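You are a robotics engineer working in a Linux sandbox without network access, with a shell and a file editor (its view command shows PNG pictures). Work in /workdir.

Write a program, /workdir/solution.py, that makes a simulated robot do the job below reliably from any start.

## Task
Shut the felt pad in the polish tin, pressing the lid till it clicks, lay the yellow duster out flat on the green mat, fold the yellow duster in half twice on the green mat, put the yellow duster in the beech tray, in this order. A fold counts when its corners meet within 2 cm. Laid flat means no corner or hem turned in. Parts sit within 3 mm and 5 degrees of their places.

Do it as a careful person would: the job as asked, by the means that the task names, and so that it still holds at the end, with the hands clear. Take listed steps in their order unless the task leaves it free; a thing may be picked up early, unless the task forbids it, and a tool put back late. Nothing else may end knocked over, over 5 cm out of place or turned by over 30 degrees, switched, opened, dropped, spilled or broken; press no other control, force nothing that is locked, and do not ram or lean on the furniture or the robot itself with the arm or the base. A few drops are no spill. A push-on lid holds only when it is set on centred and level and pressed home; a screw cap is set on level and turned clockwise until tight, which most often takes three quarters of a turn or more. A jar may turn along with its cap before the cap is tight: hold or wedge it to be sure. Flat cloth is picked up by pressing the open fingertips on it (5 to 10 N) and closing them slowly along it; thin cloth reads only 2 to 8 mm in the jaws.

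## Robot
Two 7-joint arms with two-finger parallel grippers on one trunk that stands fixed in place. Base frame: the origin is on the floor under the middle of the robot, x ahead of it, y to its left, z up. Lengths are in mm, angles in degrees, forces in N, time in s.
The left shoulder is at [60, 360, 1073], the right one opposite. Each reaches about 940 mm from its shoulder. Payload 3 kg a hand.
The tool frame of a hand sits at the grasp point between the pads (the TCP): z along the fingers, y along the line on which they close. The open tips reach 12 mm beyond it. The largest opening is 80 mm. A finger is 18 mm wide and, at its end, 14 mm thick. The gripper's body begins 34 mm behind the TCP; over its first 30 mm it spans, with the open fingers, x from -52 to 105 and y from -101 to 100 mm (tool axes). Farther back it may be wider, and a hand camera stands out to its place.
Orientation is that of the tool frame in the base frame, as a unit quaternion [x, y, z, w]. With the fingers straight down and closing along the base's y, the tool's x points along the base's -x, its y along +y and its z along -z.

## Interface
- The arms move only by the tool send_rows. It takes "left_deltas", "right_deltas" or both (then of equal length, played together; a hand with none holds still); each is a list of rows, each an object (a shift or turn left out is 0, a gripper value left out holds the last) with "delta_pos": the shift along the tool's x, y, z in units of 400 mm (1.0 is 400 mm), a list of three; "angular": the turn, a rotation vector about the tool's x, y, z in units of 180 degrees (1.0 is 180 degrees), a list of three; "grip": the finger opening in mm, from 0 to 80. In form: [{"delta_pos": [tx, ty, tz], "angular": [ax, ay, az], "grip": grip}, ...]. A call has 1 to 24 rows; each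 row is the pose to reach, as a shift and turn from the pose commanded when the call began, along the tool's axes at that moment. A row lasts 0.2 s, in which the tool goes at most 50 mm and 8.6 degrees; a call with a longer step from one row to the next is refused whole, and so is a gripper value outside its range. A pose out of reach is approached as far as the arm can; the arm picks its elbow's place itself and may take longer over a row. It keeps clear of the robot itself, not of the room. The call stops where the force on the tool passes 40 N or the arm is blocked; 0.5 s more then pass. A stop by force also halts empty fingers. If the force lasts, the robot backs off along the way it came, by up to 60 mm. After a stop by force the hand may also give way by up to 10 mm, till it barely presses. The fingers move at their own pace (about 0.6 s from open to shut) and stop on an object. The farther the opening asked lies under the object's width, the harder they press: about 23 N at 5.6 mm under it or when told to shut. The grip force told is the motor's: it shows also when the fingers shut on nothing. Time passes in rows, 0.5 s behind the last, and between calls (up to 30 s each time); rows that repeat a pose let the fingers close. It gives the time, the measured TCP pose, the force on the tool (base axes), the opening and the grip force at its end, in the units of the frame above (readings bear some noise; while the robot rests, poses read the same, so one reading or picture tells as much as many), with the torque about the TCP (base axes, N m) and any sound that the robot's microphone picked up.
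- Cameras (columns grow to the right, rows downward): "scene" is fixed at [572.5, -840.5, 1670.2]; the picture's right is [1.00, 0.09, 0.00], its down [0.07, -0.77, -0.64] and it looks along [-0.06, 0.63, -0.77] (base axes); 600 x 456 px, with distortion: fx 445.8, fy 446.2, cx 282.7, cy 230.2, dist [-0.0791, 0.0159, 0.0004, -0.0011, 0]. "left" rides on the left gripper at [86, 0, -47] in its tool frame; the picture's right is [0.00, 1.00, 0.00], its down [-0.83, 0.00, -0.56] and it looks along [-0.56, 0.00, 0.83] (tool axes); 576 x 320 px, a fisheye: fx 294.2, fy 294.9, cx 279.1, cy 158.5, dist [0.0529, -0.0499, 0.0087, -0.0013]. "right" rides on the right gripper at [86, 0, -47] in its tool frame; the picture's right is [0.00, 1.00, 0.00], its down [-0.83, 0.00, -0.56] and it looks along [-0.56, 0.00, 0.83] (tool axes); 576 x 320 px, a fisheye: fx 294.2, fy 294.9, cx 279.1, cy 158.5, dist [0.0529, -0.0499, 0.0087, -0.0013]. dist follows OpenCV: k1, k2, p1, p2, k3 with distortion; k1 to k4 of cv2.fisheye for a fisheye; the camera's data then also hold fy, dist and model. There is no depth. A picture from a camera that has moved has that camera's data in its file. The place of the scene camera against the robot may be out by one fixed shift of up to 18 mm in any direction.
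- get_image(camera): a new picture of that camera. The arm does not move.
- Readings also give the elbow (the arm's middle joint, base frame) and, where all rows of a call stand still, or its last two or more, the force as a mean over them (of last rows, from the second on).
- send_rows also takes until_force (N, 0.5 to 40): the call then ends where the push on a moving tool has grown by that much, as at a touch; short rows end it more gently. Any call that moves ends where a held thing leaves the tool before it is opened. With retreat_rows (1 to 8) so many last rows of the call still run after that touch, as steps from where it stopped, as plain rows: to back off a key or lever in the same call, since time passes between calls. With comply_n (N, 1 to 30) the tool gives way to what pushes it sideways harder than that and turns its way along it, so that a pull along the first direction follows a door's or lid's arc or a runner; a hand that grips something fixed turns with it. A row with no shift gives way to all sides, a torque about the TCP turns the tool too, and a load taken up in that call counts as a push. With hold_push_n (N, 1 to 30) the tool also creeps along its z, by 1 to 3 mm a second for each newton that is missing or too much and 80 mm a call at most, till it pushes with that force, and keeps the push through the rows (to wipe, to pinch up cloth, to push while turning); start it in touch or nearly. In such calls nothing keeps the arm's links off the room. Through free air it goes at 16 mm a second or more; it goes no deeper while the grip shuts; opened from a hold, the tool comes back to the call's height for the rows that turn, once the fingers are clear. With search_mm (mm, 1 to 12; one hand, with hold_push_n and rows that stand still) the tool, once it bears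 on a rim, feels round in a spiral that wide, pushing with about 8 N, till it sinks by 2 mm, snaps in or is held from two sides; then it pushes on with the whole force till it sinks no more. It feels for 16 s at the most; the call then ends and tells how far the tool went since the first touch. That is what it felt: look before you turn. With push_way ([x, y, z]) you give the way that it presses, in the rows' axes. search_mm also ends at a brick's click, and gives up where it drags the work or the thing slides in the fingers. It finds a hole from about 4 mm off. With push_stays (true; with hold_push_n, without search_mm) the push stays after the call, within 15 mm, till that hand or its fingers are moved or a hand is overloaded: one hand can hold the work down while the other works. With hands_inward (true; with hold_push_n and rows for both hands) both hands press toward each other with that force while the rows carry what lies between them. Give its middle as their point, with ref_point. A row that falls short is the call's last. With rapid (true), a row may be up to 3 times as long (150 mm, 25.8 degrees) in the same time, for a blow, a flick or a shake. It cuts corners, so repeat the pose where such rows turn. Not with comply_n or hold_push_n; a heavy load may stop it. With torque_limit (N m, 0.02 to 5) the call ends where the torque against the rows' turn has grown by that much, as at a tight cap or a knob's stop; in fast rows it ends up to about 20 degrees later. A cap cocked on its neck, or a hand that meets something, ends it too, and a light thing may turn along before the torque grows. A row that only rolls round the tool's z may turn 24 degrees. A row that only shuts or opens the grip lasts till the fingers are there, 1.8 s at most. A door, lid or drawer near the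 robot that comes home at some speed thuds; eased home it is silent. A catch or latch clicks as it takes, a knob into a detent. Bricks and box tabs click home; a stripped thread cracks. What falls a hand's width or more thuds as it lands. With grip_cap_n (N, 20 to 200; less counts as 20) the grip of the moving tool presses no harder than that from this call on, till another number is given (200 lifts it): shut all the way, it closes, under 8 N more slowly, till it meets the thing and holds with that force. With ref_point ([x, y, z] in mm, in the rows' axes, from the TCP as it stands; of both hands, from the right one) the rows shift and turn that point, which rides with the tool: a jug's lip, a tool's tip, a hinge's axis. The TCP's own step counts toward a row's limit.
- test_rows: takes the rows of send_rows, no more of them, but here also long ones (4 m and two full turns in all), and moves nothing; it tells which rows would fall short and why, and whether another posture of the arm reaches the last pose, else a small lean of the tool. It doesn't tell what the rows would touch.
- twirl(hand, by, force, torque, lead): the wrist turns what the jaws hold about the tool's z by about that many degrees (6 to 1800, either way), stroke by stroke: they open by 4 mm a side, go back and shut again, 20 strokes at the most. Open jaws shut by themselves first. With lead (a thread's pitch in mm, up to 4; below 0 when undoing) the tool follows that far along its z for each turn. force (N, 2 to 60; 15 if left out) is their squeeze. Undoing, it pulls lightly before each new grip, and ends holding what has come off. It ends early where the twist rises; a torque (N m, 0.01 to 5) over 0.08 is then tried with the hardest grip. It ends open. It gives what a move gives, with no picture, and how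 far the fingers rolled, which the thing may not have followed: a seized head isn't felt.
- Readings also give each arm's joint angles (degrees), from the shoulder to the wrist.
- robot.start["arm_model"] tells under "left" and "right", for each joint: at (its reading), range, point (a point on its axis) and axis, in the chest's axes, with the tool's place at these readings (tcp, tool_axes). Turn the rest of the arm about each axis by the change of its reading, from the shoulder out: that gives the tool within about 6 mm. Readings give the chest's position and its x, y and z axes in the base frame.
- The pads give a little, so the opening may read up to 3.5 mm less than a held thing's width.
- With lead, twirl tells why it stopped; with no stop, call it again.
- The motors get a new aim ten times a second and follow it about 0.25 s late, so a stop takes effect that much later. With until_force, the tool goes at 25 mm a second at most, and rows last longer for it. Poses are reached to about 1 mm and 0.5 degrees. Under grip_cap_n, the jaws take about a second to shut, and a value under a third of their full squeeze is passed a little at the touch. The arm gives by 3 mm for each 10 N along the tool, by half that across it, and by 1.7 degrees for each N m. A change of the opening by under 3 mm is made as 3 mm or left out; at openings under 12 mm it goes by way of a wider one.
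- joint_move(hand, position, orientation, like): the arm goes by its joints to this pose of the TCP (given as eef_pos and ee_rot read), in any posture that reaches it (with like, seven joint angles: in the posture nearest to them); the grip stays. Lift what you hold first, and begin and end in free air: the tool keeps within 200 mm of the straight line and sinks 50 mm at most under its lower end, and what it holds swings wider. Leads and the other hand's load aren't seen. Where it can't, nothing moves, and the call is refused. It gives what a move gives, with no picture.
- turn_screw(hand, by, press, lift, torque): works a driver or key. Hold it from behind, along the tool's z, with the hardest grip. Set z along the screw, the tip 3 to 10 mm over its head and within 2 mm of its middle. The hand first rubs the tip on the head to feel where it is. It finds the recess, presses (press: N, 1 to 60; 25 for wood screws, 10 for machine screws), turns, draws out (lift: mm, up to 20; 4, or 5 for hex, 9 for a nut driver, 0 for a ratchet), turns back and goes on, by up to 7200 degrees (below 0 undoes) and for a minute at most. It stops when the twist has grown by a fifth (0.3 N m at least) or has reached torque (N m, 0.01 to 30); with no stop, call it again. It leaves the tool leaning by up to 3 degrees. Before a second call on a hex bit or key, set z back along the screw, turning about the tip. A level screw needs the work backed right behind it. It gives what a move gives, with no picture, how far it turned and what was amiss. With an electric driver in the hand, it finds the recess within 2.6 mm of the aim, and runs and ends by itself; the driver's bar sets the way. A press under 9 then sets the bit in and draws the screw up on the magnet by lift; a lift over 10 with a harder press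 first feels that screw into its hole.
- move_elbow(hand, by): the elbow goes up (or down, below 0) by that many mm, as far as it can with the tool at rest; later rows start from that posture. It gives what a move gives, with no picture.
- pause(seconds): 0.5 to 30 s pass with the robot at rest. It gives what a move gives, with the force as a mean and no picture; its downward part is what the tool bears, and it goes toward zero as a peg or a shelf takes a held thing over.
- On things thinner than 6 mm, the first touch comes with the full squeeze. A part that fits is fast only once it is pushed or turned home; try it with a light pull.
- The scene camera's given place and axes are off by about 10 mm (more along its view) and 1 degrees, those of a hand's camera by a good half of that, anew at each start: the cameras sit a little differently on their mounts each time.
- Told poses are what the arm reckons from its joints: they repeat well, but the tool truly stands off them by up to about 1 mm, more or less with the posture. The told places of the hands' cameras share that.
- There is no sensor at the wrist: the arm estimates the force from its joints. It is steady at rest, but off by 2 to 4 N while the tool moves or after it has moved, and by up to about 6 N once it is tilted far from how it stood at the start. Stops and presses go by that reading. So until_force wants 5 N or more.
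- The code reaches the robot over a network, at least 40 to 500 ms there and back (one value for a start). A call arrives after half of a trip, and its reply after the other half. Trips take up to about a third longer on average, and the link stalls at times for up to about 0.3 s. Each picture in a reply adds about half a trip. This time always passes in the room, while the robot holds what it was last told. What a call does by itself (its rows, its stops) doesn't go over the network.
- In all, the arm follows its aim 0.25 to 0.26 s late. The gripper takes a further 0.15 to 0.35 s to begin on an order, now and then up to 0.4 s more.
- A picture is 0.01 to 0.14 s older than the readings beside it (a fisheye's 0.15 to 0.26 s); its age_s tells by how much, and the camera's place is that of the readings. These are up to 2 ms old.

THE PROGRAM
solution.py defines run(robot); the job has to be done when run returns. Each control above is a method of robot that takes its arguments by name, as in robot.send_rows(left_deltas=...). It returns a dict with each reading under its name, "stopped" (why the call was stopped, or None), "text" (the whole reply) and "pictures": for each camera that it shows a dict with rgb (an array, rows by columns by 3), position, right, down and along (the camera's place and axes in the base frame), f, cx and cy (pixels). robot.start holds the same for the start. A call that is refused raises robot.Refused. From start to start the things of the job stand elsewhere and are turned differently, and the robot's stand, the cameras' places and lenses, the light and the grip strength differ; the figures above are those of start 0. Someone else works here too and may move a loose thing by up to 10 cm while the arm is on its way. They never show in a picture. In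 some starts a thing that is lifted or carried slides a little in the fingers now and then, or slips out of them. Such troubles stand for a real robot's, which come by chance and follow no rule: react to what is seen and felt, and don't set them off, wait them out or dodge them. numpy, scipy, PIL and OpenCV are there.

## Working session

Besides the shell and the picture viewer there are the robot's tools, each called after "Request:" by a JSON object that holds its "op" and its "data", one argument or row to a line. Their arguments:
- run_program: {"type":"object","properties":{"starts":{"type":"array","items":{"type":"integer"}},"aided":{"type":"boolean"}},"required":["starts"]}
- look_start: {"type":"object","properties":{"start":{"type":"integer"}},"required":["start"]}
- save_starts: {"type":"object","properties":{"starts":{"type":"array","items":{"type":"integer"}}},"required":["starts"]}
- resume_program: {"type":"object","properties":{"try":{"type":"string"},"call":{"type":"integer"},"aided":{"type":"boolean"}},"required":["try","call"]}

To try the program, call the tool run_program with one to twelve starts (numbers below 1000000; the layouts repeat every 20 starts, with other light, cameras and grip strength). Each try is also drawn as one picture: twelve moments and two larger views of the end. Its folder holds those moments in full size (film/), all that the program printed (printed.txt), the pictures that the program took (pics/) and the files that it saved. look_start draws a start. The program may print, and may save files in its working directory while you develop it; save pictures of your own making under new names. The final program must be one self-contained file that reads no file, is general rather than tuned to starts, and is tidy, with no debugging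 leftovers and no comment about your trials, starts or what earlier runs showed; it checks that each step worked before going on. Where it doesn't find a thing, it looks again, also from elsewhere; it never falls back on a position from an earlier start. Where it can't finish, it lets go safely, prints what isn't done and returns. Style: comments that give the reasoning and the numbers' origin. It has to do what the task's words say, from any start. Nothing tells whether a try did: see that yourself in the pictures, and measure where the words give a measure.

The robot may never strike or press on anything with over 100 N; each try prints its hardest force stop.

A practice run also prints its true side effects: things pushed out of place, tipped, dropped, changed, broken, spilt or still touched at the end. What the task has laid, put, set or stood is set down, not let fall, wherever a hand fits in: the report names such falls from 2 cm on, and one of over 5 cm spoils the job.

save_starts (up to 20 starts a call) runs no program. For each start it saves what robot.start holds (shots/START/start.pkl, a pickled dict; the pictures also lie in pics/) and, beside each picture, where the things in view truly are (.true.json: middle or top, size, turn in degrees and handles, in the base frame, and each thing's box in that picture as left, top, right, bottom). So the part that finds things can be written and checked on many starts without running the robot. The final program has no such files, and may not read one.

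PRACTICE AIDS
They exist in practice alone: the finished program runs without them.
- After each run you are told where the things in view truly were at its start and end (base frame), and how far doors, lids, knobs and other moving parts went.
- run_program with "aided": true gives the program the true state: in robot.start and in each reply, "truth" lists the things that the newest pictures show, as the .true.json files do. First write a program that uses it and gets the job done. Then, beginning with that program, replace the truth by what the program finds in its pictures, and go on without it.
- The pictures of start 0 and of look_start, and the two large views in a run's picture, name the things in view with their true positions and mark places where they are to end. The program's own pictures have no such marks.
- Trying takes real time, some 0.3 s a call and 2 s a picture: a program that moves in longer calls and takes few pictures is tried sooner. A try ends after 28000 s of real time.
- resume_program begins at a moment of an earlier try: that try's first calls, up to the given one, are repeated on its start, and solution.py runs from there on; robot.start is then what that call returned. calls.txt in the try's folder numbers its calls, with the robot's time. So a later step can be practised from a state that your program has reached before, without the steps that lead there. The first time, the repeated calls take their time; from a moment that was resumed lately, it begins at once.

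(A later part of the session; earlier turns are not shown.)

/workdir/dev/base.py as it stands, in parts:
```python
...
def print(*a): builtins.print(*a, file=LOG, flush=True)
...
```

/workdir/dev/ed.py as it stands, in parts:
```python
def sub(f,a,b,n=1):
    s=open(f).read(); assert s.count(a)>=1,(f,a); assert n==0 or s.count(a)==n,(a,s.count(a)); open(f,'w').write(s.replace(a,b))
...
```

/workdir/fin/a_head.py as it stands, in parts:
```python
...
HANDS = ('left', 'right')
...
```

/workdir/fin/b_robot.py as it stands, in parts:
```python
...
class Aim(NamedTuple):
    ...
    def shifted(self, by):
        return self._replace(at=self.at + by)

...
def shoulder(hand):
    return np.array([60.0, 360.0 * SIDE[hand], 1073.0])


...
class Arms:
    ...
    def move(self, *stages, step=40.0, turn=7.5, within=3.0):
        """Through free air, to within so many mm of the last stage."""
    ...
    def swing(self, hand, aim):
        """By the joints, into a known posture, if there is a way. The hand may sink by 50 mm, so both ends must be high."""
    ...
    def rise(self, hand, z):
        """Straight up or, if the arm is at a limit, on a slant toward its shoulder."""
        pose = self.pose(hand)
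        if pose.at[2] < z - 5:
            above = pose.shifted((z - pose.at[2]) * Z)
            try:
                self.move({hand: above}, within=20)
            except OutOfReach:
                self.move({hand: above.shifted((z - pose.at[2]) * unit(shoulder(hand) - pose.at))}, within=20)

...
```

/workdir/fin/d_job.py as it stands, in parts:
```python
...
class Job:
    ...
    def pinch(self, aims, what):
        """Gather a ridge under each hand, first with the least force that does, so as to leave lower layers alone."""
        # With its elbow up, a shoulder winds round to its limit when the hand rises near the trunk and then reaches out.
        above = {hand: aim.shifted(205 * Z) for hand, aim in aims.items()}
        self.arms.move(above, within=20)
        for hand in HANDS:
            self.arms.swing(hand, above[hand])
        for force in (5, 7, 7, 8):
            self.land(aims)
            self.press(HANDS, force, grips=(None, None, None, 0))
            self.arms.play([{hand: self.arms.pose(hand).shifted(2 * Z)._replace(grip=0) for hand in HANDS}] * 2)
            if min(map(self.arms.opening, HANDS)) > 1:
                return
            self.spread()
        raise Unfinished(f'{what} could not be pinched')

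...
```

```bash
cd /workdir && grep PIC runs/099_start355/log.txt | cut -c1-200; ls dev; sed -n 1,40p dev/see.py
```

```text
#3 PIC p01_TASK-see_duster left ([[316, 5, 741], [380, 42, 741], [380, -258, 750], [321, -297, 741]], 0.4, 760.0)
#21 PIC p02_smooth-see_duster left ([[387, 13, 741], [638, 15, 749], [633, -281, 753], [385, -287, 741]], 0.81, 764.0)
#32 PIC p03_smooth-see_duster left ([[402, 36, 741], [636, 29, 746], [597, -271, 749], [354, -249, 741]], 0.77, 764.0)
#43 PIC p04_smooth-see_duster left ([[348, 1, 741], [632, 26, 741], [639, -281, 746], [398, -291, 741]], 0.84, 763.0)
#59 PIC p05_fold_once-see_duster left ([[542, 19, 741], [536, 33, 744], [571, -276, 741], [502, -289, 742]], 0.56, 761.0)
audit.py
base.py
cam.py
col.py
dls.py
dls2.py
drawlay.py
e1.py
e10.py
e11.py
e12.py
e13.py
e14.py
e15.py
e16.py
e17.py
e2.py
e3.py
e4.py
e5.py
e6.py
e7.py
e8.py
e9.py
ed.py
first.sh
ik.py
layouts.py
ld.py
lib1.py
lib2.py
lib3.py
lib4.py
lib5.py
mk.sh
mont.py
mp.py
q.py
raw.py
rep.py
res.py
see.py
seq.sh
shim.py
t1.py
t10.py
t11.py
t12.py
t13.py
t14.py
t15.py
t16.py
t17.py
t18.py
t19.py
t2.py
t20.py
t21.py
t22.py
t3.py
t30.py
t31.py
t32.py
t33.py
t4.py
t40.py
t5.py
t6.py
t7.py
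t8.py
t9.py
top.py
tv.py
v.py
var.py
var_flat.py
var_pinch.py
x1.py
x2.py
x3.py
x4.py
zoom.py
zs.py
"""python dev/see.py RUN START first [count]: rectified overhead pictures of an unaided try, from picture index `first` (negative counts from the end)"""
import sys,glob,json,os,cv2,numpy as np
from PIL import Image
exec(open('/workdir/final_v092.py').read())
def load(f):
    j=json.load(open(f[:-4]+'.json')); j['rgb']=np.array(Image.open(f).convert('RGB')); return j
d=f'/workdir/runs/{sys.argv[1]}_start{sys.argv[2]}'
fs=[f for f in sorted(glob.glob(d+'/pics/*.png')) if not os.path.basename(f).startswith('000')]
calls=[l.split()[:2] for l in open(d+'/calls.txt') if 'get_image' in l]
hand=lambda f:f[:-4].split('_')[-1]
white={hand(f):bench_white(load(f)['rgb']) for f in fs[:2]}
pics=[(hand(f),Picture(load(f),white[hand(f)],np.zeros(6))) for f in fs[:12]]
mount,mat,miss=calibrate(pics,find_mat([p for _,p in pics[:2]],550*X,450))
tiles=[]; a=int(sys.argv[3])%len(fs); n=int(sys.argv[4]) if len(sys.argv)>4 else 8
for k in range(a,min(len(fs),a+n)):
    f=fs[k]; p=Picture(load(f),white[hand(f)],mount[hand(f)])
    t=np.uint8(np.clip(np.nan_to_num(p.colour(plane(mat.centre,250,BENCH+3,500/329)[:330,:330]))*1.2,0,255)).copy()
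    cv2.putText(t,f'{k} call {calls[k][0]}',(2,14),0,0.5,(255,0,0),1); tiles.append(t)
    o=find_duster(p,mat.centre,3)
    print(k,calls[k],None if o is None else (np.int_(corners_of(o)[:,:2]).tolist(),round(area(o)/CLOTH**2,2)))
while len(tiles)%4: tiles.append(tiles[0]*0)
Image.fromarray(np.vstack([np.hstack(tiles[k:k+4]) for k in range(0,len(tiles),4)])).save('/workdir/viz/a.png')
```

```bash
cd /workdir && python - <<'E'
from PIL import Image
import glob
fs=sorted(glob.glob('runs/099_start355/pics/*left.png'))[-5:]
print(fs)
im=Image.new('RGB',(576*2,320*3))
for i,f in enumerate(fs): im.paste(Image.open(f),(576*(i%2),320*(i//2)))
im.save('viz/a.png')
E
grep -E "^#(10|11|12|13|14|15) " runs/099_start355/log.txt | cut -c1-330;  grep -E "^#(155|156|157|158|159|160) " runs/095_start355/log.txt | cut -c1-330
```

```text
['runs/099_start355/pics/187_left.png', 'runs/099_start355/pics/208_left.png', 'runs/099_start355/pics/220_left.png', 'runs/099_start355/pics/232_left.png', 'runs/099_start355/pics/250_left.png']
#10 t=233.0 pinch/press n=4 {'hold_push_n': 5} l [354.6, 12.5, 755.6] F[1, -2, 6] o2.4 q[-15, 47, 54, 136, -75, 38, 11] r [345.4, -226.5, 755.3] F[0, 0, 5] o2.4 q[-19, 22, 26, 158, -79, 9, -5]   
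#11 t=234.1 open_pleat/pinch n=2  l [354.8, 13.0, 756.0] F[0, -1, 2] o2.4 q[-15, 47, 54, 136, -75, 38, 11] r [345.1, -226.5, 756.4] F[0, 1, -1] o2.4 q[-19, 21, 26, 158, -79, 9, -6]   
#12 t=238.2 open_pleat/lay_hem n=14  l [602.4, -11.1, 788.7] F[2, -2, -1] o2.4 q[-5, 51, 44, 108, -101, 41, 15] r [602.4, -251.9, 791.3] F[0, 0, -1] o2.4 q[-26, 35, 31, 125, -122, 17, 25]   
#13 t=240.7 open_pleat/lay_hem n=9  l [596.3, -10.3, 762.4] F[2, -2, 0] o2.4 q[-10, 64, 53, 96, -62, 54, -21] r [597.1, -250.1, 762.1] F[0, 0, 0] o2.4 q[-31, 43, 39, 121, -51, 33, -44]   
#14 t=243.6 spread/press n=8 {'hold_push_n': 6} l [596.2, -11.1, 755.6] F[0, 1, 4] o46.2 q[-10, 64, 52, 96, -63, 53, -21] r [597.7, -250.6, 755.1] F[0, 1, 3] o45.9 q[-30, 43, 38, 121, -52, 33, -43]   
#15 t=244.8 lay_hem/spread n=2  l [596.2, -10.9, 803.6] F[0, -1, -1] o46.5 q[-12, 59, 55, 98, -59, 55, -22] r [596.8, -251.2, 803.3] F[1, 1, -2] o45.9 q[-34, 37, 43, 123, -46, 36, -47]   
#155 t=225.6 pinch/press n=4 {'hold_push_n': 5} l [358.1, 11.6, 755.4] F[1, 1, 5] o2.7 q[33, 26, 11, 141, -23, 13, -23] r [345.4, -227.5, 755.4] F[1, 2, 5] o2.4 q[-16, 21, 23, 158, -78, 8, -6]   
#156 t=226.7 open_pleat/pinch n=2  l [357.9, 11.9, 755.9] F[2, 0, 0] o2.7 q[33, 26, 11, 141, -23, 13, -23] r [345.3, -227.7, 755.6] F[1, 0, 2] o2.4 q[-16, 21, 23, 158, -77, 8, -6]   
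#157 t=231.5 open_pleat/lay_hem n=14  l [602.0, -10.6, 789.1] F[2, -1, -3] o2.7 q[47, 40, -16, 110, -65, 9, 9] r [601.7, -250.0, 789.7] F[1, 1, -1] o2.4 q[-25, 35, 31, 125, -122, 18, 24]   
#158 t=234.1 open_pleat/lay_hem n=9  l [596.8, -10.5, 763.2] F[0, -1, 0] o2.7 q[13, 47, 22, 100, -27, 37, -38] r [597.0, -250.6, 763.7] F[0, 0, -2] o2.4 q[-31, 42, 39, 121, -51, 33, -44]   
#159 t=236.8 spread/press n=8 {'hold_push_n': 6} l [596.5, -12.0, 754.2] F[-1, -3, 6] o45.3 q[14, 48, 21, 99, -27, 36, -38] r [597.3, -250.3, 754.9] F[0, -1, 2] o45.9 q[-30, 43, 38, 121, -52, 32, -43]   
#160 t=238.6 lay_hem/spread n=2  l [597.0, -11.0, 801.7] F[1, 0, -2] o45.9 q[12, 43, 24, 101, -25, 40, -39] r [598.0, -250.4, 803.6] F[1, 0, -1] o45.9 q[-34, 38, 44, 123, -46, 36, -47]   
```

View /workdir/viz/a.png

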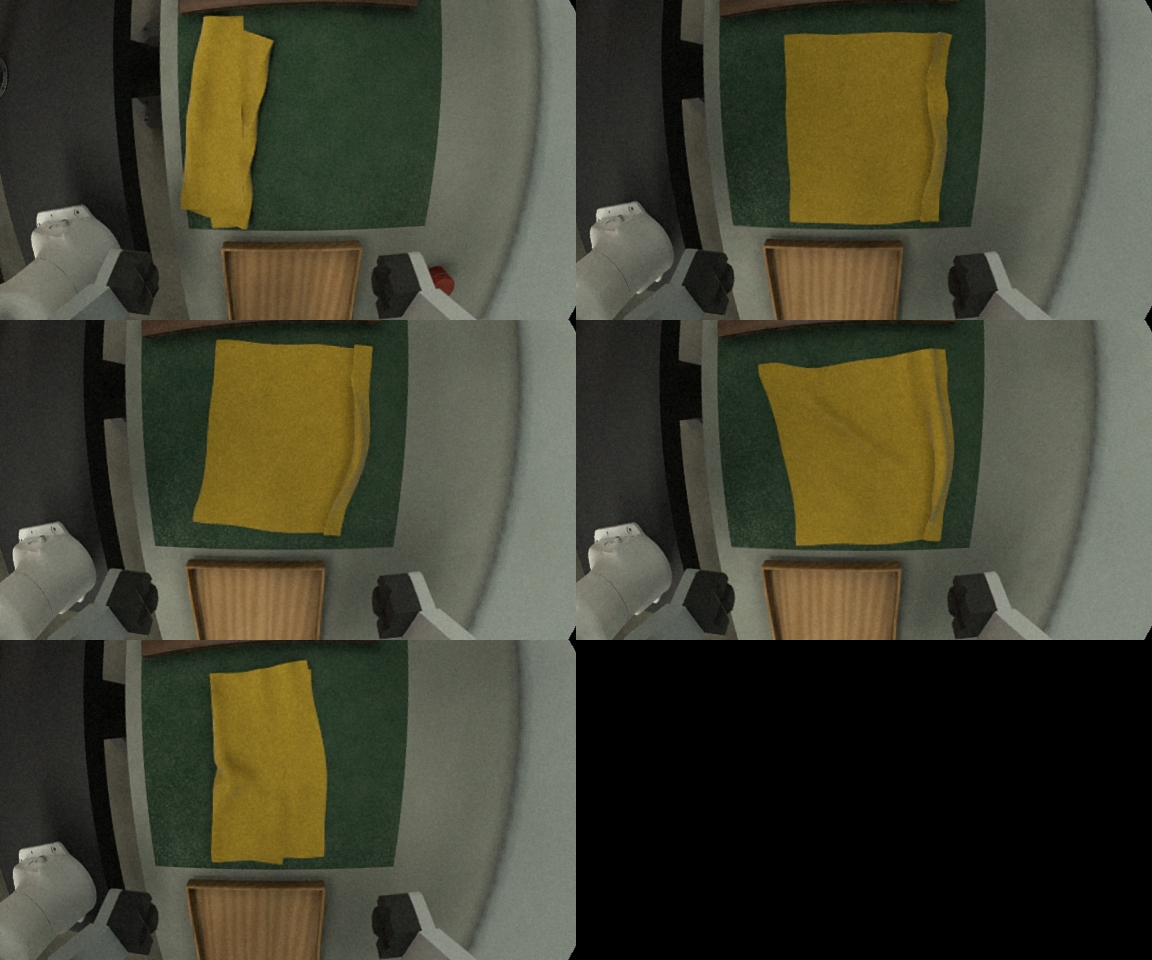

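```bash
cd /workdir && python - <<'E'
exec(open('/workdir/dev/ed.py').read())
sub(J, '''        # With its elbow up, a shoulder winds round to its limit when the hand rises near the trunk and then reaches out.
        above = {hand: aim.shifted(205 * Z) for hand, aim in aims.items()}
        self.arms.move(above, within=20)
        for hand in HANDS:
            self.arms.swing(hand, above[hand])
''', '')
sub(B, '''"""Straight up or, if the arm is at a limit, on a slant toward its shoulder."""''', '''"""Straight up or, if the arm is stretched out or its shoulder wound to a limit, on a slant toward that shoulder."""''')
E
sh dev/mk.sh fin/a_head.py fin/b_robot.py fin/c_vision.py fin/d_job.py; diff final_v093.py solution.py; cp solution.py final_v100.py; cat dev/layouts.py | head -30
```

```text
39c39
< class OutOfReach(Unfinished):
---
> class OutOfReach(Stopped):
240a241
>         """Straight up or, if the arm is stretched out or its shoulder wound to a limit, on a slant toward that shoulder."""
243c244,248
<             self.move({hand: pose.shifted((z - pose.at[2]) * Z)}, within=20)
---
>             above = pose.shifted((z - pose.at[2]) * Z)
>             try:
>                 self.move({hand: above}, within=20)
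>             except OutOfReach:
>                 self.move({hand: above.shifted((z - pose.at[2]) * unit(shoulder(hand) - pose.at))}, within=20)
import json,numpy as np
def layout(i):
    T={}
    for c in ['scene','left','right']:
        for t in json.load(open(f'/workdir/shots/{i}/pics/000_{c}.true.json'))['things']:
            n=t['name']
            if n=='beech tray' and 'top' in t: n='traytop'
            if 'ash' in n: n+=str(t['centre'][0])
            T.setdefault(n,t)
    return T
def rect(c,size,yaw):
    a=np.radians(yaw); R=np.array([[np.cos(a),-np.sin(a)],[np.sin(a),np.cos(a)]])
    return np.array([[sx*size[0]/2,sy*size[1]/2] for sx,sy in [(-1,-1),(1,-1),(1,1),(-1,1)]])@R.T+np.array(c[:2])
```

Request:
{"op": "run_program", "data": {
  "starts": [355,375,395,363,364,365,366,367,368,369,370,371]
}}

```text
start 355: the program ran to its end; ended at 528 s after 320 calls; force stops 0; side effects: none; picture: runs/100_start355/film.png
truly, at the start (base frame, mm): polish tin middle [742.0, -420.0, 760.0], turned 54.0 degrees; felt pad middle [679.0, -532.0, 749.0], turned -67.0 degrees; red tin lid middle [745.0, -298.0, 748.0], turned -9.0 degrees; yellow duster middle [474.0, 195.0, 761.0], its own corners [[357.0, 127.0, 761.0], [303.0, 185.0, 761.0], [592.0, 265.0, 748.0], [645.0, 203.0, 760.0]], 37% lying open; green mat top [488.0, -100.0, 740.0], turned -90.0 degrees; beech tray top [456.0, -313.0, 746.0], turned -101.0 degrees; polished walnut board middle [459.0, 125.0, 750.0], turned -84.0 degrees; raised ash panel middle [513.0, 385.0, 808.0], turned -90.0 degrees; raised ash panel middle [583.0, 385.0, 808.0], turned -90.0 degrees; oak end rail middle [368.0, 360.0, 750.0], turned -91.0 degrees
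truly, at the end (base frame, mm): polish tin middle [743.0, -421.0, 760.0], turned 54.0 degrees; red tin lid middle [743.0, -421.0, 778.0], turned -9.0 degrees; yellow duster middle [453.0, -317.0, 751.0], its own corners [[365.0, -368.0, 752.0], [363.0, -366.0, 750.0], [362.0, -369.0, 749.0], [365.0, -366.0, 747.0]], 27% lying open; green mat top [488.0, -100.0, 740.0], turned -90.0 degrees; beech tray top [456.0, -313.0, 746.0], turned -102.0 degrees; polished walnut board middle [462.0, 140.0, 750.0], turned -87.0 degrees; raised ash panel middle [513.0, 385.0, 808.0], turned -90.0 degrees; raised ash panel middle [583.0, 385.0, 808.0], turned -90.0 degrees; oak end rail middle [368.0, 360.0, 750.0], turned -91.0 degrees; beech tray middle [456.0, -313.0, 753.0], turned -102.0 degrees; oak double grooved rail middle [368.0, 430.0, 750.0], turned -88.0 degrees; oak end rail middle [368.0, 500.0, 750.0], turned -85.0 degrees
Done.

start 375: the program ran to its end; ended at 583 s after 321 calls; force stops 0; side effects: none; picture: runs/100_start375/film.png
truly, at the start (base frame, mm): polish tin middle [742.0, -420.0, 760.0], turned 54.0 degrees; felt pad middle [679.0, -532.0, 749.0], turned -67.0 degrees; red tin lid middle [745.0, -297.0, 748.0], turned -9.0 degrees; yellow duster middle [474.0, 195.0, 761.0], its own corners [[357.0, 127.0, 761.0], [303.0, 185.0, 761.0], [591.0, 265.0, 748.0], [645.0, 203.0, 760.0]], 37% lying open; green mat top [488.0, -100.0, 740.0], turned -90.0 degrees; beech tray top [456.0, -313.0, 746.0], turned -101.0 degrees; polished walnut board middle [459.0, 125.0, 750.0], turned -84.0 degrees; raised ash panel middle [583.0, 385.0, 808.0], turned -90.0 degrees; raised ash panel middle [513.0, 385.0, 808.0], turned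 -90.0 degrees; oak end rail middle [368.0, 360.0, 750.0], turned -91.0 degrees
truly, at the end (base frame, mm): polish tin middle [742.0, -421.0, 760.0], turned 55.0 degrees; red tin lid middle [742.0, -421.0, 778.0], turned -7.0 degrees; yellow duster middle [456.0, -315.0, 751.0], its own corners [[368.0, -366.0, 752.0], [364.0, -364.0, 750.0], [361.0, -368.0, 749.0], [368.0, -364.0, 747.0]], 28% lying open; green mat top [488.0, -100.0, 740.0], turned -90.0 degrees; beech tray top [456.0, -314.0, 746.0], turned -101.0 degrees; polished walnut board middle [461.0, 142.0, 750.0], turned -87.0 degrees; raised ash panel middle [513.0, 385.0, 808.0], turned -90.0 degrees; raised ash panel middle [583.0, 385.0, 808.0], turned -90.0 degrees; oak end rail middle [368.0, 360.0, 750.0], turned -91.0 degrees; beech tray middle [456.0, -314.0, 753.0], turned -101.0 degrees; oak double grooved rail middle [368.0, 430.0, 750.0], turned -88.0 degrees; oak end rail middle [368.0, 500.0, 750.0], turned -85.0 degrees
Done.

start 395: the program ran to its end; ended at 482 s after 319 calls; force stops 0; side effects: none; picture: runs/100_start395/film.png
truly, at the start (base frame, mm): polish tin middle [742.0, -420.0, 760.0], turned 54.0 degrees; felt pad middle [679.0, -532.0, 749.0], turned -67.0 degrees; red tin lid middle [745.0, -297.0, 748.0], turned -9.0 degrees; yellow duster middle [474.0, 195.0, 761.0], its own corners [[357.0, 127.0, 761.0], [303.0, 185.0, 761.0], [591.0, 265.0, 748.0], [645.0, 203.0, 760.0]], 37% lying open; green mat top [488.0, -100.0, 740.0], turned -90.0 degrees; beech tray top [456.0, -313.0, 746.0], turned -101.0 degrees; polished walnut board middle [459.0, 125.0, 750.0], turned -84.0 degrees; beech tray middle [456.0, -313.0, 753.0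], turned -101.0 degrees; raised ash panel middle [513.0, 385.0, 808.0], turned -90.0 degrees
truly, at the end (base frame, mm): polish tin middle [744.0, -420.0, 760.0], turned 55.0 degrees; red tin lid middle [744.0, -420.0, 778.0], turned -9.0 degrees; yellow duster middle [457.0, -317.0, 751.0], its own corners [[371.0, -373.0, 752.0], [368.0, -372.0, 750.0], [366.0, -373.0, 749.0], [370.0, -370.0, 747.0]], 27% lying open; green mat top [488.0, -100.0, 740.0], turned -90.0 degrees; beech tray top [455.0, -313.0, 746.0], turned -101.0 degrees; polished walnut board middle [461.0, 142.0, 750.0], turned -87.0 degrees; raised ash panel middle [513.0, 385.0, 808.0], turned -90.0 degrees; raised ash panel middle [583.0, 385.0, 808.0], turned -90.0 degrees; oak end rail middle [368.0, 360.0, 750.0], turned -91.0 degrees; beech tray middle [455.0, -313.0, 753.0], turned -101.0 degrees; oak double grooved rail middle [368.0, 430.0, 750.0], turned -88.0 degrees; oak end rail middle [368.0, 500.0, 750.0], turned -85.0 degrees
Done.

start 363: the program ran to its end; ended at 621 s after 323 calls; force stops 0; side effects: none; picture: runs/100_start363/film.png
truly, at the start (base frame, mm): polish tin middle [797.0, -227.0, 760.0], turned -96.0 degrees; felt pad middle [684.0, -434.0, 749.0], turned 109.0 degrees; red tin lid middle [732.0, -544.0, 748.0], turned -136.0 degrees; yellow duster middle [570.0, 139.0, 765.0], its own corners [[476.0, 42.0, 761.0], [407.0, 86.0, 761.0], [665.0, 239.0, 774.0], [735.0, 188.0, 761.0]], 38% lying open; green mat top [538.0, -100.0, 740.0], turned -90.0 degrees; beech tray top [509.0, -421.0, 746.0], turned -93.0 degrees; polished walnut board middle [570.0, 139.0, 750.0], turned -69.0 degrees; oak end rail middle [418.0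, 360.0, 750.0], turned -91.0 degrees; raised ash panel middle [563.0, 385.0, 808.0], turned -90.0 degrees
truly, at the end (base frame, mm): polish tin middle [798.0, -227.0, 760.0], turned -97.0 degrees; red tin lid middle [798.0, -227.0, 778.0], turned -143.0 degrees; yellow duster middle [513.0, -425.0, 751.0], its own corners [[436.0, -491.0, 752.0], [432.0, -489.0, 750.0], [429.0, -492.0, 749.0], [433.0, -488.0, 747.0]], 27% lying open; green mat top [538.0, -100.0, 740.0], turned -90.0 degrees; beech tray top [510.0, -422.0, 746.0], turned -93.0 degrees; polished walnut board middle [568.0, 166.0, 750.0], turned -76.0 degrees; raised ash panel middle [563.0, 385.0, 808.0], turned -90.0 degrees; oak end rail middle [418.0, 360.0, 750.0], turned -91.0 degrees; raised ash panel middle [633.0, 385.0, 808.0], turned -90.0 degrees; beech tray middle [510.0, -422.0, 753.0], turned -93.0 degrees; oak double grooved rail middle [418.0, 430.0, 750.0], turned -88.0 degrees
Done.

start 364: the program ran to its end; ended at 562 s after 347 calls; force stops 0; side effects: none; picture: runs/100_start364/film.png
truly, at the start (base frame, mm): polish tin middle [816.0, -485.0, 760.0], turned -64.0 degrees; felt pad middle [892.0, -272.0, 749.0], turned 143.0 degrees; red tin lid middle [689.0, -585.0, 748.0], turned 69.0 degrees; yellow duster middle [569.0, 218.0, 755.0], its own corners [[449.0, 163.0, 741.0], [399.0, 227.0, 741.0], [692.0, 274.0, 743.0], [737.0, 204.0, 753.0]], 38% lying open; green mat top [588.0, -100.0, 740.0], turned -90.0 degrees; beech tray top [566.0, -324.0, 746.0], turned -69.0 degrees; polished walnut board middle [705.0, 117.0, 750.0], turned -109.0 degrees; beech tray middle [566.0, -324.0, 753.0], turned -69.0 degrees; raised ash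 panel middle [683.0, 385.0, 808.0], turned -90.0 degrees; raised ash panel middle [613.0, 385.0, 808.0], turned -90.0 degrees; oak end rail middle [468.0, 360.0, 750.0], turned -91.0 degrees
truly, at the end (base frame, mm): polish tin middle [817.0, -487.0, 760.0], turned -64.0 degrees; red tin lid middle [817.0, -487.0, 778.0], turned 69.0 degrees; yellow duster middle [571.0, -327.0, 751.0], its own corners [[528.0, -422.0, 751.0], [522.0, -419.0, 750.0], [524.0, -421.0, 749.0], [526.0, -419.0, 747.0]], 27% lying open; green mat top [588.0, -100.0, 740.0], turned -90.0 degrees; beech tray top [566.0, -325.0, 746.0], turned -69.0 degrees; raised ash panel middle [613.0, 385.0, 808.0], turned -90.0 degrees; oak end rail middle [468.0, 360.0, 750.0], turned -91.0 degrees; polished walnut board middle [707.0, 154.0, 750.0], turned -100.0 degrees; raised ash panel middle [683.0, 385.0, 808.0], turned -90.0 degrees; oak double grooved rail middle [468.0, 430.0, 750.0], turned -88.0 degrees; beech tray middle [566.0, -325.0, 753.0], turned -69.0 degrees; oak end rail middle [468.0, 500.0, 750.0], turned -85.0 degrees
Trying again: a move was stopped (stopped in row 6 (right hand): the held thing left the tool; the commanded pose is now the measured one).
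Done.

start 365: the program ran to its end; ended at 559 s after 354 calls; force stops 0; side effects: none; picture: runs/100_start365/film.png
truly, at the start (base frame, mm): polish tin middle [670.0, -219.0, 760.0], turned 33.0 degrees; felt pad middle [609.0, -334.0, 749.0], turned -135.0 degrees; red tin lid middle [762.0, -253.0, 748.0], turned 176.0 degrees; yellow duster middle [522.0, 335.0, 763.0], its own corners [[396.0, 284.0, 761.0], [358.0, 348.0, 741.0], [648.0, 390.0, 774.0], [693.0, 316.0, 761.0]], 37% lying open; green mat top [538.0, 50.0, 740.0], turned -90.0 degrees; beech tray top [443.0, -268.0, 746.0], turned -88.0 degrees; polished walnut board middle [587.0, 302.0, 750.0], turned -75.0 degrees; beech tray middle [443.0, -268.0, 753.0], turned -88.0 degrees; raised ash panel middle [563.0, 535.0, 808.0], turned -90.0 degrees; raised ash panel middle [633.0, 535.0, 808.0], turned -90.0 degrees; oak end rail middle [418.0, 510.0, 750.0], turned -91.0 degrees
truly, at the end (base frame, mm): polish tin middle [672.0, -219.0, 760.0], turned 33.0 degrees; red tin lid middle [672.0, -219.0, 778.0], turned -180.0 degrees; yellow duster middle [442.0, -268.0, 751.0], its own corners [[369.0, -339.0, 752.0], [364.0, -337.0, 750.0], [365.0, -341.0, 749.0], [368.0, -339.0, 747.0]], 28% lying open; green mat top [538.0, 50.0, 740.0], turned -90.0 degrees; beech tray top [441.0, -267.0, 746.0], turned -89.0 degrees; polished walnut board middle [588.0, 314.0, 750.0], turned -78.0 degrees; raised ash panel middle [563.0, 535.0, 808.0], turned -90.0 degrees; beech tray middle [441.0, -267.0, 753.0], turned -89.0 degrees; oak end rail middle [418.0, 510.0, 750.0], turned -91.0 degrees; raised ash panel middle [633.0, 535.0, 808.0], turned -90.0 degrees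; oak double grooved rail middle [418.0, 580.0, 750.0], turned -88.0 degrees
Done.

start 366: the program ran to its end; ended at 534 s after 335 calls; force stops 0; side effects: none; picture: runs/100_start366/film.png
truly, at the start (base frame, mm): polish tin middle [787.0, -346.0, 760.0], turned 105.0 degrees; felt pad middle [702.0, -526.0, 749.0], turned -6.0 degrees; red tin lid middle [543.0, -532.0, 748.0], turned 169.0 degrees; yellow duster middle [516.0, 184.0, 765.0], its own corners [[393.0, 129.0, 761.0], [346.0, 195.0, 761.0], [642.0, 242.0, 773.0], [688.0, 169.0, 761.0]], 37% lying open; green mat top [538.0, -100.0, 740.0], turned -90.0 degrees; beech tray top [520.0, -327.0, 746.0], turned -94.0 degrees; polished walnut board middle [509.0, 154.0, 750.0], turned -97.0 degrees; raised ash panel middle [633.0, 385.0, 808.0], turned -90.0 degrees; raised ash panel middle [563.0, 385.0, 808.0], turned -90.0 degrees; oak end rail middle [418.0, 360.0, 750.0], turned -91.0 degrees
truly, at the end (base frame, mm): polish tin middle [789.0, -347.0, 760.0], turned 107.0 degrees; red tin lid middle [789.0, -347.0, 778.0], turned 175.0 degrees; yellow duster middle [523.0, -328.0, 751.0], its own corners [[445.0, -393.0, 752.0], [441.0, -391.0, 750.0], [440.0, -397.0, 749.0], [443.0, -391.0, 747.0]], 28% lying open; green mat top [538.0, -100.0, 740.0], turned -90.0 degrees; beech tray top [521.0, -327.0, 746.0], turned -94.0 degrees; polished walnut board middle [509.0, 154.0, 750.0], turned -97.0 degrees; raised ash panel middle [563.0, 385.0, 808.0], turned -90.0 degrees; oak end rail middle [418.0, 360.0, 750.0], turned -91.0 degrees; raised ash panel middle [633.0, 385.0, 808.0], turned -90.0 degrees; oak double grooved rail middle [418.0, 430.0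, 750.0], turned -88.0 degrees; beech tray middle [521.0, -327.0, 753.0], turned -94.0 degrees; oak end rail middle [418.0, 500.0, 750.0], turned -85.0 degrees
Done.

start 367: the program ran to its end; ended at 569 s after 331 calls; force stops 0; side effects: none; picture: runs/100_start367/film.png
truly, at the start (base frame, mm): polish tin middle [642.0, -272.0, 760.0], turned -67.0 degrees; felt pad middle [783.0, -171.0, 749.0], turned 77.0 degrees; red tin lid middle [829.0, -429.0, 748.0], turned -153.0 degrees; yellow duster middle [524.0, 240.0, 765.0], its own corners [[401.0, 184.0, 761.0], [354.0, 247.0, 759.0], [649.0, 301.0, 774.0], [696.0, 228.0, 761.0]], 37% lying open; green mat top [538.0, -50.0, 740.0], turned -90.0 degrees; beech tray top [449.0, -334.0, 746.0], turned -82.0 degrees; polished walnut board middle [555.0, 231.0, 750.0], turned -93.0 degrees; raised ash panel middle [633.0, 435.0, 808.0], turned -90.0 degrees; raised ash panel middle [563.0, 435.0, 808.0], turned -90.0 degrees; oak end rail middle [418.0, 410.0, 750.0], turned -91.0 degrees
truly, at the end (base frame, mm): polish tin middle [645.0, -271.0, 760.0], turned -68.0 degrees; red tin lid middle [645.0, -271.0, 778.0], turned -142.0 degrees; yellow duster middle [451.0, -335.0, 751.0], its own corners [[388.0, -416.0, 751.0], [384.0, -415.0, 750.0], [382.0, -413.0, 749.0], [384.0, -412.0, 747.0]], 27% lying open; green mat top [538.0, -50.0, 740.0], turned -90.0 degrees; beech tray top [451.0, -334.0, 746.0], turned -82.0 degrees; polished walnut board middle [555.0, 231.0, 750.0], turned -93.0 degrees; raised ash panel middle [563.0, 435.0, 808.0], turned -90.0 degrees; oak end rail middle [418.0, 410.0, 750.0], turned -91.0 degrees; raised ash panel middle [633.0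, 435.0, 808.0], turned -90.0 degrees; beech tray middle [451.0, -334.0, 753.0], turned -82.0 degrees; oak double grooved rail middle [418.0, 480.0, 750.0], turned -88.0 degrees; oak end rail middle [418.0, 550.0, 750.0], turned -85.0 degrees
Done.

start 368: the program ran to its end; ended at 578 s after 319 calls; force stops 0; side effects: none; picture: runs/100_start368/film.png
truly, at the start (base frame, mm): polish tin middle [658.0, -255.0, 760.0], turned 92.0 degrees; felt pad middle [835.0, -171.0, 749.0], turned -136.0 degrees; red tin lid middle [684.0, -372.0, 748.0], turned 119.0 degrees; yellow duster middle [527.0, 341.0, 765.0], its own corners [[409.0, 275.0, 761.0], [357.0, 336.0, 760.0], [647.0, 410.0, 774.0], [700.0, 341.0, 761.0]], 37% lying open; green mat top [538.0, 50.0, 740.0], turned -90.0 degrees; beech tray top [474.0, -224.0, 746.0], turned -101.0 degrees; beech tray middle [474.0, -224.0, 753.0], turned -101.0 degrees; polished walnut board middle [559.0, 340.0, 750.0], turned -97.0 degrees; raised ash panel middle [563.0, 535.0, 808.0], turned -90.0 degrees; raised ash panel middle [633.0, 535.0, 808.0], turned -90.0 degrees
truly, at the end (base frame, mm): polish tin middle [652.0, -261.0, 760.0], turned 90.0 degrees; red tin lid middle [652.0, -261.0, 778.0], turned 115.0 degrees; yellow duster middle [477.0, -227.0, 751.0], its own corners [[390.0, -283.0, 751.0], [387.0, -281.0, 750.0], [385.0, -279.0, 749.0], [389.0, -275.0, 747.0]], 27% lying open; green mat top [538.0, 50.0, 740.0], turned -90.0 degrees; beech tray top [474.0, -226.0, 746.0], turned -101.0 degrees; polished walnut board middle [559.0, 340.0, 750.0], turned -97.0 degrees; raised ash panel middle [563.0, 535.0, 808.0], turned -90.0 degrees; oak end rail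 middle [418.0, 510.0, 750.0], turned -91.0 degrees; raised ash panel middle [633.0, 535.0, 808.0], turned -90.0 degrees; beech tray middle [474.0, -226.0, 753.0], turned -101.0 degrees; oak double grooved rail middle [418.0, 580.0, 750.0], turned -88.0 degrees
Done.

start 369: the program ran to its end; ended at 588 s after 359 calls; force stops 0; side effects: none; picture: runs/100_start369/film.png
truly, at the start (base frame, mm): polish tin middle [825.0, -203.0, 760.0], turned 124.0 degrees; felt pad middle [877.0, -328.0, 749.0], turned 42.0 degrees; red tin lid middle [808.0, -505.0, 748.0], turned -78.0 degrees; yellow duster middle [567.0, 180.0, 759.0], its own corners [[451.0, 121.0, 741.0], [397.0, 184.0, 741.0], [690.0, 242.0, 772.0], [739.0, 171.0, 761.0]], 37% lying open; green mat top [588.0, -100.0, 740.0], turned -90.0 degrees; beech tray top [521.0, -360.0, 746.0], turned -72.0 degrees; polished walnut board middle [701.0, 149.0, 750.0], turned -95.0 degrees; beech tray middle [521.0, -360.0, 753.0], turned -72.0 degrees; raised ash panel middle [613.0, 385.0, 808.0], turned -90.0 degrees; raised ash panel middle [683.0, 385.0, 808.0], turned -90.0 degrees; oak end rail middle [468.0, 360.0, 750.0], turned -91.0 degrees; oak double grooved rail middle [468.0, 430.0, 750.0], turned -88.0 degrees
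truly, at the end (base frame, mm): polish tin middle [827.0, -203.0, 760.0], turned 124.0 degrees; red tin lid middle [827.0, -203.0, 778.0], turned -76.0 degrees; yellow duster middle [517.0, -361.0, 751.0], its own corners [[479.0, -454.0, 754.0], [473.0, -454.0, 750.0], [474.0, -458.0, 749.0], [472.0, -451.0, 747.0]], 27% lying open; green mat top [588.0, -100.0, 740.0], turned -90.0 degrees; beech tray top [520.0, -359.0, 746.0], turned -72.0 degrees; polished walnut board middle [701.0, 149.0, 750.0], turned -95.0 degrees; oak end rail middle [468.0, 360.0, 750.0], turned -91.0 degrees; raised ash panel middle [613.0, 385.0, 808.0], turned -90.0 degrees; beech tray middle [520.0, -359.0, 753.0], turned -72.0 degrees; raised ash panel middle [683.0, 385.0, 808.0], turned -90.0 degrees; oak double grooved rail middle [468.0, 430.0, 750.0], turned -88.0 degrees
Trying again: the lid is not in the jaws.
Done.

start 370: the program ran to its end; ended at 560 s after 356 calls; force stops 0; side effects: none; picture: runs/100_start370/film.png
truly, at the start (base frame, mm): polish tin middle [582.0, -373.0, 760.0], turned -51.0 degrees; felt pad middle [704.0, -296.0, 749.0], turned -123.0 degrees; red tin lid middle [755.0, -384.0, 748.0], turned 90.0 degrees; yellow duster middle [467.0, 292.0, 764.0], its own corners [[344.0, 233.0, 761.0], [297.0, 298.0, 759.0], [591.0, 354.0, 770.0], [639.0, 281.0, 761.0]], 37% lying open; green mat top [488.0, 0.0, 740.0], turned -90.0 degrees; beech tray top [407.0, -306.0, 746.0], turned -89.0 degrees; polished walnut board middle [490.0, 244.0, 750.0], turned -93.0 degrees; beech tray middle [407.0, -306.0, 753.0], turned -89.0 degrees; raised ash panel middle [513.0, 485.0, 808.0], turned -90.0 degrees; raised ash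 panel middle [583.0, 485.0, 808.0], turned -90.0 degrees; oak end rail middle [368.0, 460.0, 750.0], turned -91.0 degrees
truly, at the end (base frame, mm): polish tin middle [583.0, -372.0, 760.0], turned -51.0 degrees; red tin lid middle [583.0, -372.0, 778.0], turned 84.0 degrees; yellow duster middle [403.0, -308.0, 751.0], its own corners [[330.0, -382.0, 752.0], [327.0, -382.0, 750.0], [331.0, -383.0, 748.0], [334.0, -379.0, 747.0]], 26% lying open; green mat top [488.0, 0.0, 740.0], turned -90.0 degrees; beech tray top [406.0, -306.0, 746.0], turned -89.0 degrees; polished walnut board middle [490.0, 244.0, 750.0], turned -93.0 degrees; raised ash panel middle [513.0, 485.0, 808.0], turned -90.0 degrees; beech tray middle [406.0, -306.0, 753.0], turned -89.0 degrees; raised ash panel middle [583.0, 485.0, 808.0], turned -90.0 degrees; oak end rail middle [368.0, 460.0, 750.0], turned -91.0 degrees; oak double grooved rail middle [368.0, 530.0, 750.0], turned -88.0 degrees
Trying again: the pad is not in the jaws.
Done.

start 371: the program ran to its end; ended at 570 s after 323 calls; force stops 0; side effects: none; picture: runs/100_start371/film.png
truly, at the start (base frame, mm): polish tin middle [725.0, -276.0, 760.0], turned 112.0 degrees; felt pad middle [642.0, -276.0, 749.0], turned 106.0 degrees; red tin lid middle [712.0, -372.0, 748.0], turned -146.0 degrees; yellow duster middle [521.0, 235.0, 763.0], its own corners [[398.0, 184.0, 753.0], [355.0, 250.0, 741.0], [648.0, 290.0, 773.0], [692.0, 215.0, 761.0]], 37% lying open; green mat top [538.0, -50.0, 740.0], turned -90.0 degrees; beech tray top [448.0, -391.0, 746.0], turned -90.0 degrees; beech tray middle [448.0, -391.0, 753.0], turned -90.0 degrees; polished walnut board middle [597.0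, 223.0, 750.0], turned -93.0 degrees; raised ash panel middle [633.0, 435.0, 808.0], turned -90.0 degrees; raised ash panel middle [563.0, 435.0, 808.0], turned -90.0 degrees
truly, at the end (base frame, mm): polish tin middle [726.0, -275.0, 760.0], turned 111.0 degrees; red tin lid middle [726.0, -275.0, 778.0], turned -148.0 degrees; yellow duster middle [450.0, -389.0, 751.0], its own corners [[376.0, -460.0, 752.0], [372.0, -460.0, 750.0], [372.0, -462.0, 749.0], [374.0, -457.0, 747.0]], 26% lying open; green mat top [538.0, -50.0, 740.0], turned -90.0 degrees; beech tray top [448.0, -391.0, 746.0], turned -91.0 degrees; polished walnut board middle [597.0, 223.0, 750.0], turned -93.0 degrees; raised ash panel middle [563.0, 435.0, 808.0], turned -90.0 degrees; oak end rail middle [418.0, 410.0, 750.0], turned -91.0 degrees; raised ash panel middle [633.0, 435.0, 808.0], turned -90.0 degrees; beech tray middle [448.0, -391.0, 753.0], turned -91.0 degrees; oak double grooved rail middle [418.0, 480.0, 750.0], turned -88.0 degrees
Done.
```

```bash
cd /workdir && python dev/audit.py 100 2>&1 | tail -15
```

```text
100_start355 | 1.00 sides [303, 303, 309, 300] inmat 18 | 0.52 sides [315, 151, 310, 148] inmat 7 | 0.27 sides [159, 156, 154, 153] inmat 64 | 0.28 sides [158, 149, 165, 158]
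100_start363 | 1.01 sides [303, 307, 309, 303] inmat 16 | 0.52 sides [315, 153, 310, 148] inmat 10 | 0.27 sides [160, 159, 154, 153] inmat 60 | 0.27 sides [157, 160, 147, 161]
100_start364 | 1.00 sides [304, 304, 309, 304] inmat 13 | 0.51 sides [313, 153, 310, 148] inmat 8 | 0.27 sides [159, 153, 151, 153] inmat 62 | 0.28 sides [157, 154, 158, 159]
100_start365 | 1.01 sides [303, 306, 309, 304] inmat 16 | 0.52 sides [312, 151, 310, 150] inmat 10 | 0.27 sides [159, 156, 153, 153] inmat 94 | 0.28 sides [157, 154, 160, 160]
100_start366 | 1.00 sides [304, 306, 309, 300] inmat 19 | 0.52 sides [315, 153, 310, 150] inmat 10 | 0.27 sides [159, 156, 156, 150] inmat 62 | 0.28 sides [159, 154, 162, 162]
100_start367 | 1.00 sides [303, 304, 309, 306] inmat 38 | 0.51 sides [310, 150, 312, 150] inmat 33 | 0.26 sides [157, 154, 151, 151] inmat 47 | 0.28 sides [160, 150, 159, 160]
100_start368 | 1.00 sides [301, 304, 306, 304] inmat 39 | 0.51 sides [312, 153, 310, 150] inmat 39 | 0.27 sides [159, 156, 156, 147] inmat 102 | 0.28 sides [158, 157, 163, 158]
100_start369 | 1.00 sides [300, 306, 310, 304] inmat 16 | 0.52 sides [310, 153, 310, 148] inmat 16 | 0.27 sides [160, 153, 154, 153] inmat 60 | 0.28 sides [155, 153, 161, 160]
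100_start370 | 1.00 sides [301, 307, 307, 304] inmat 19 | 0.52 sides [313, 151, 309, 150] inmat 13 | 0.27 sides [162, 148, 151, 157] inmat 102 | 0.27 sides [159, 157, 162, 150]
100_start371 | 1.00 sides [301, 306, 309, 303] inmat 38 | 0.52 sides [313, 153, 310, 150] inmat 41 | 0.27 sides [159, 157, 153, 150] inmat 47 | 0.24 sides [144, 160, 138, 160]
100_start375 | 1.01 sides [304, 306, 307, 303] inmat 18 | 0.52 sides [309, 151, 312, 150] inmat 10 | 0.27 sides [159, 157, 154, 153] inmat 63 | 0.29 sides [160, 153, 162, 163]
100_start395 | 1.00 sides [303, 304, 304, 304] inmat 19 | 0.52 sides [315, 153, 309, 150] inmat 6 | 0.27 sides [159, 156, 156, 154] inmat 66 | 0.28 sides [157, 155, 163, 158]
```

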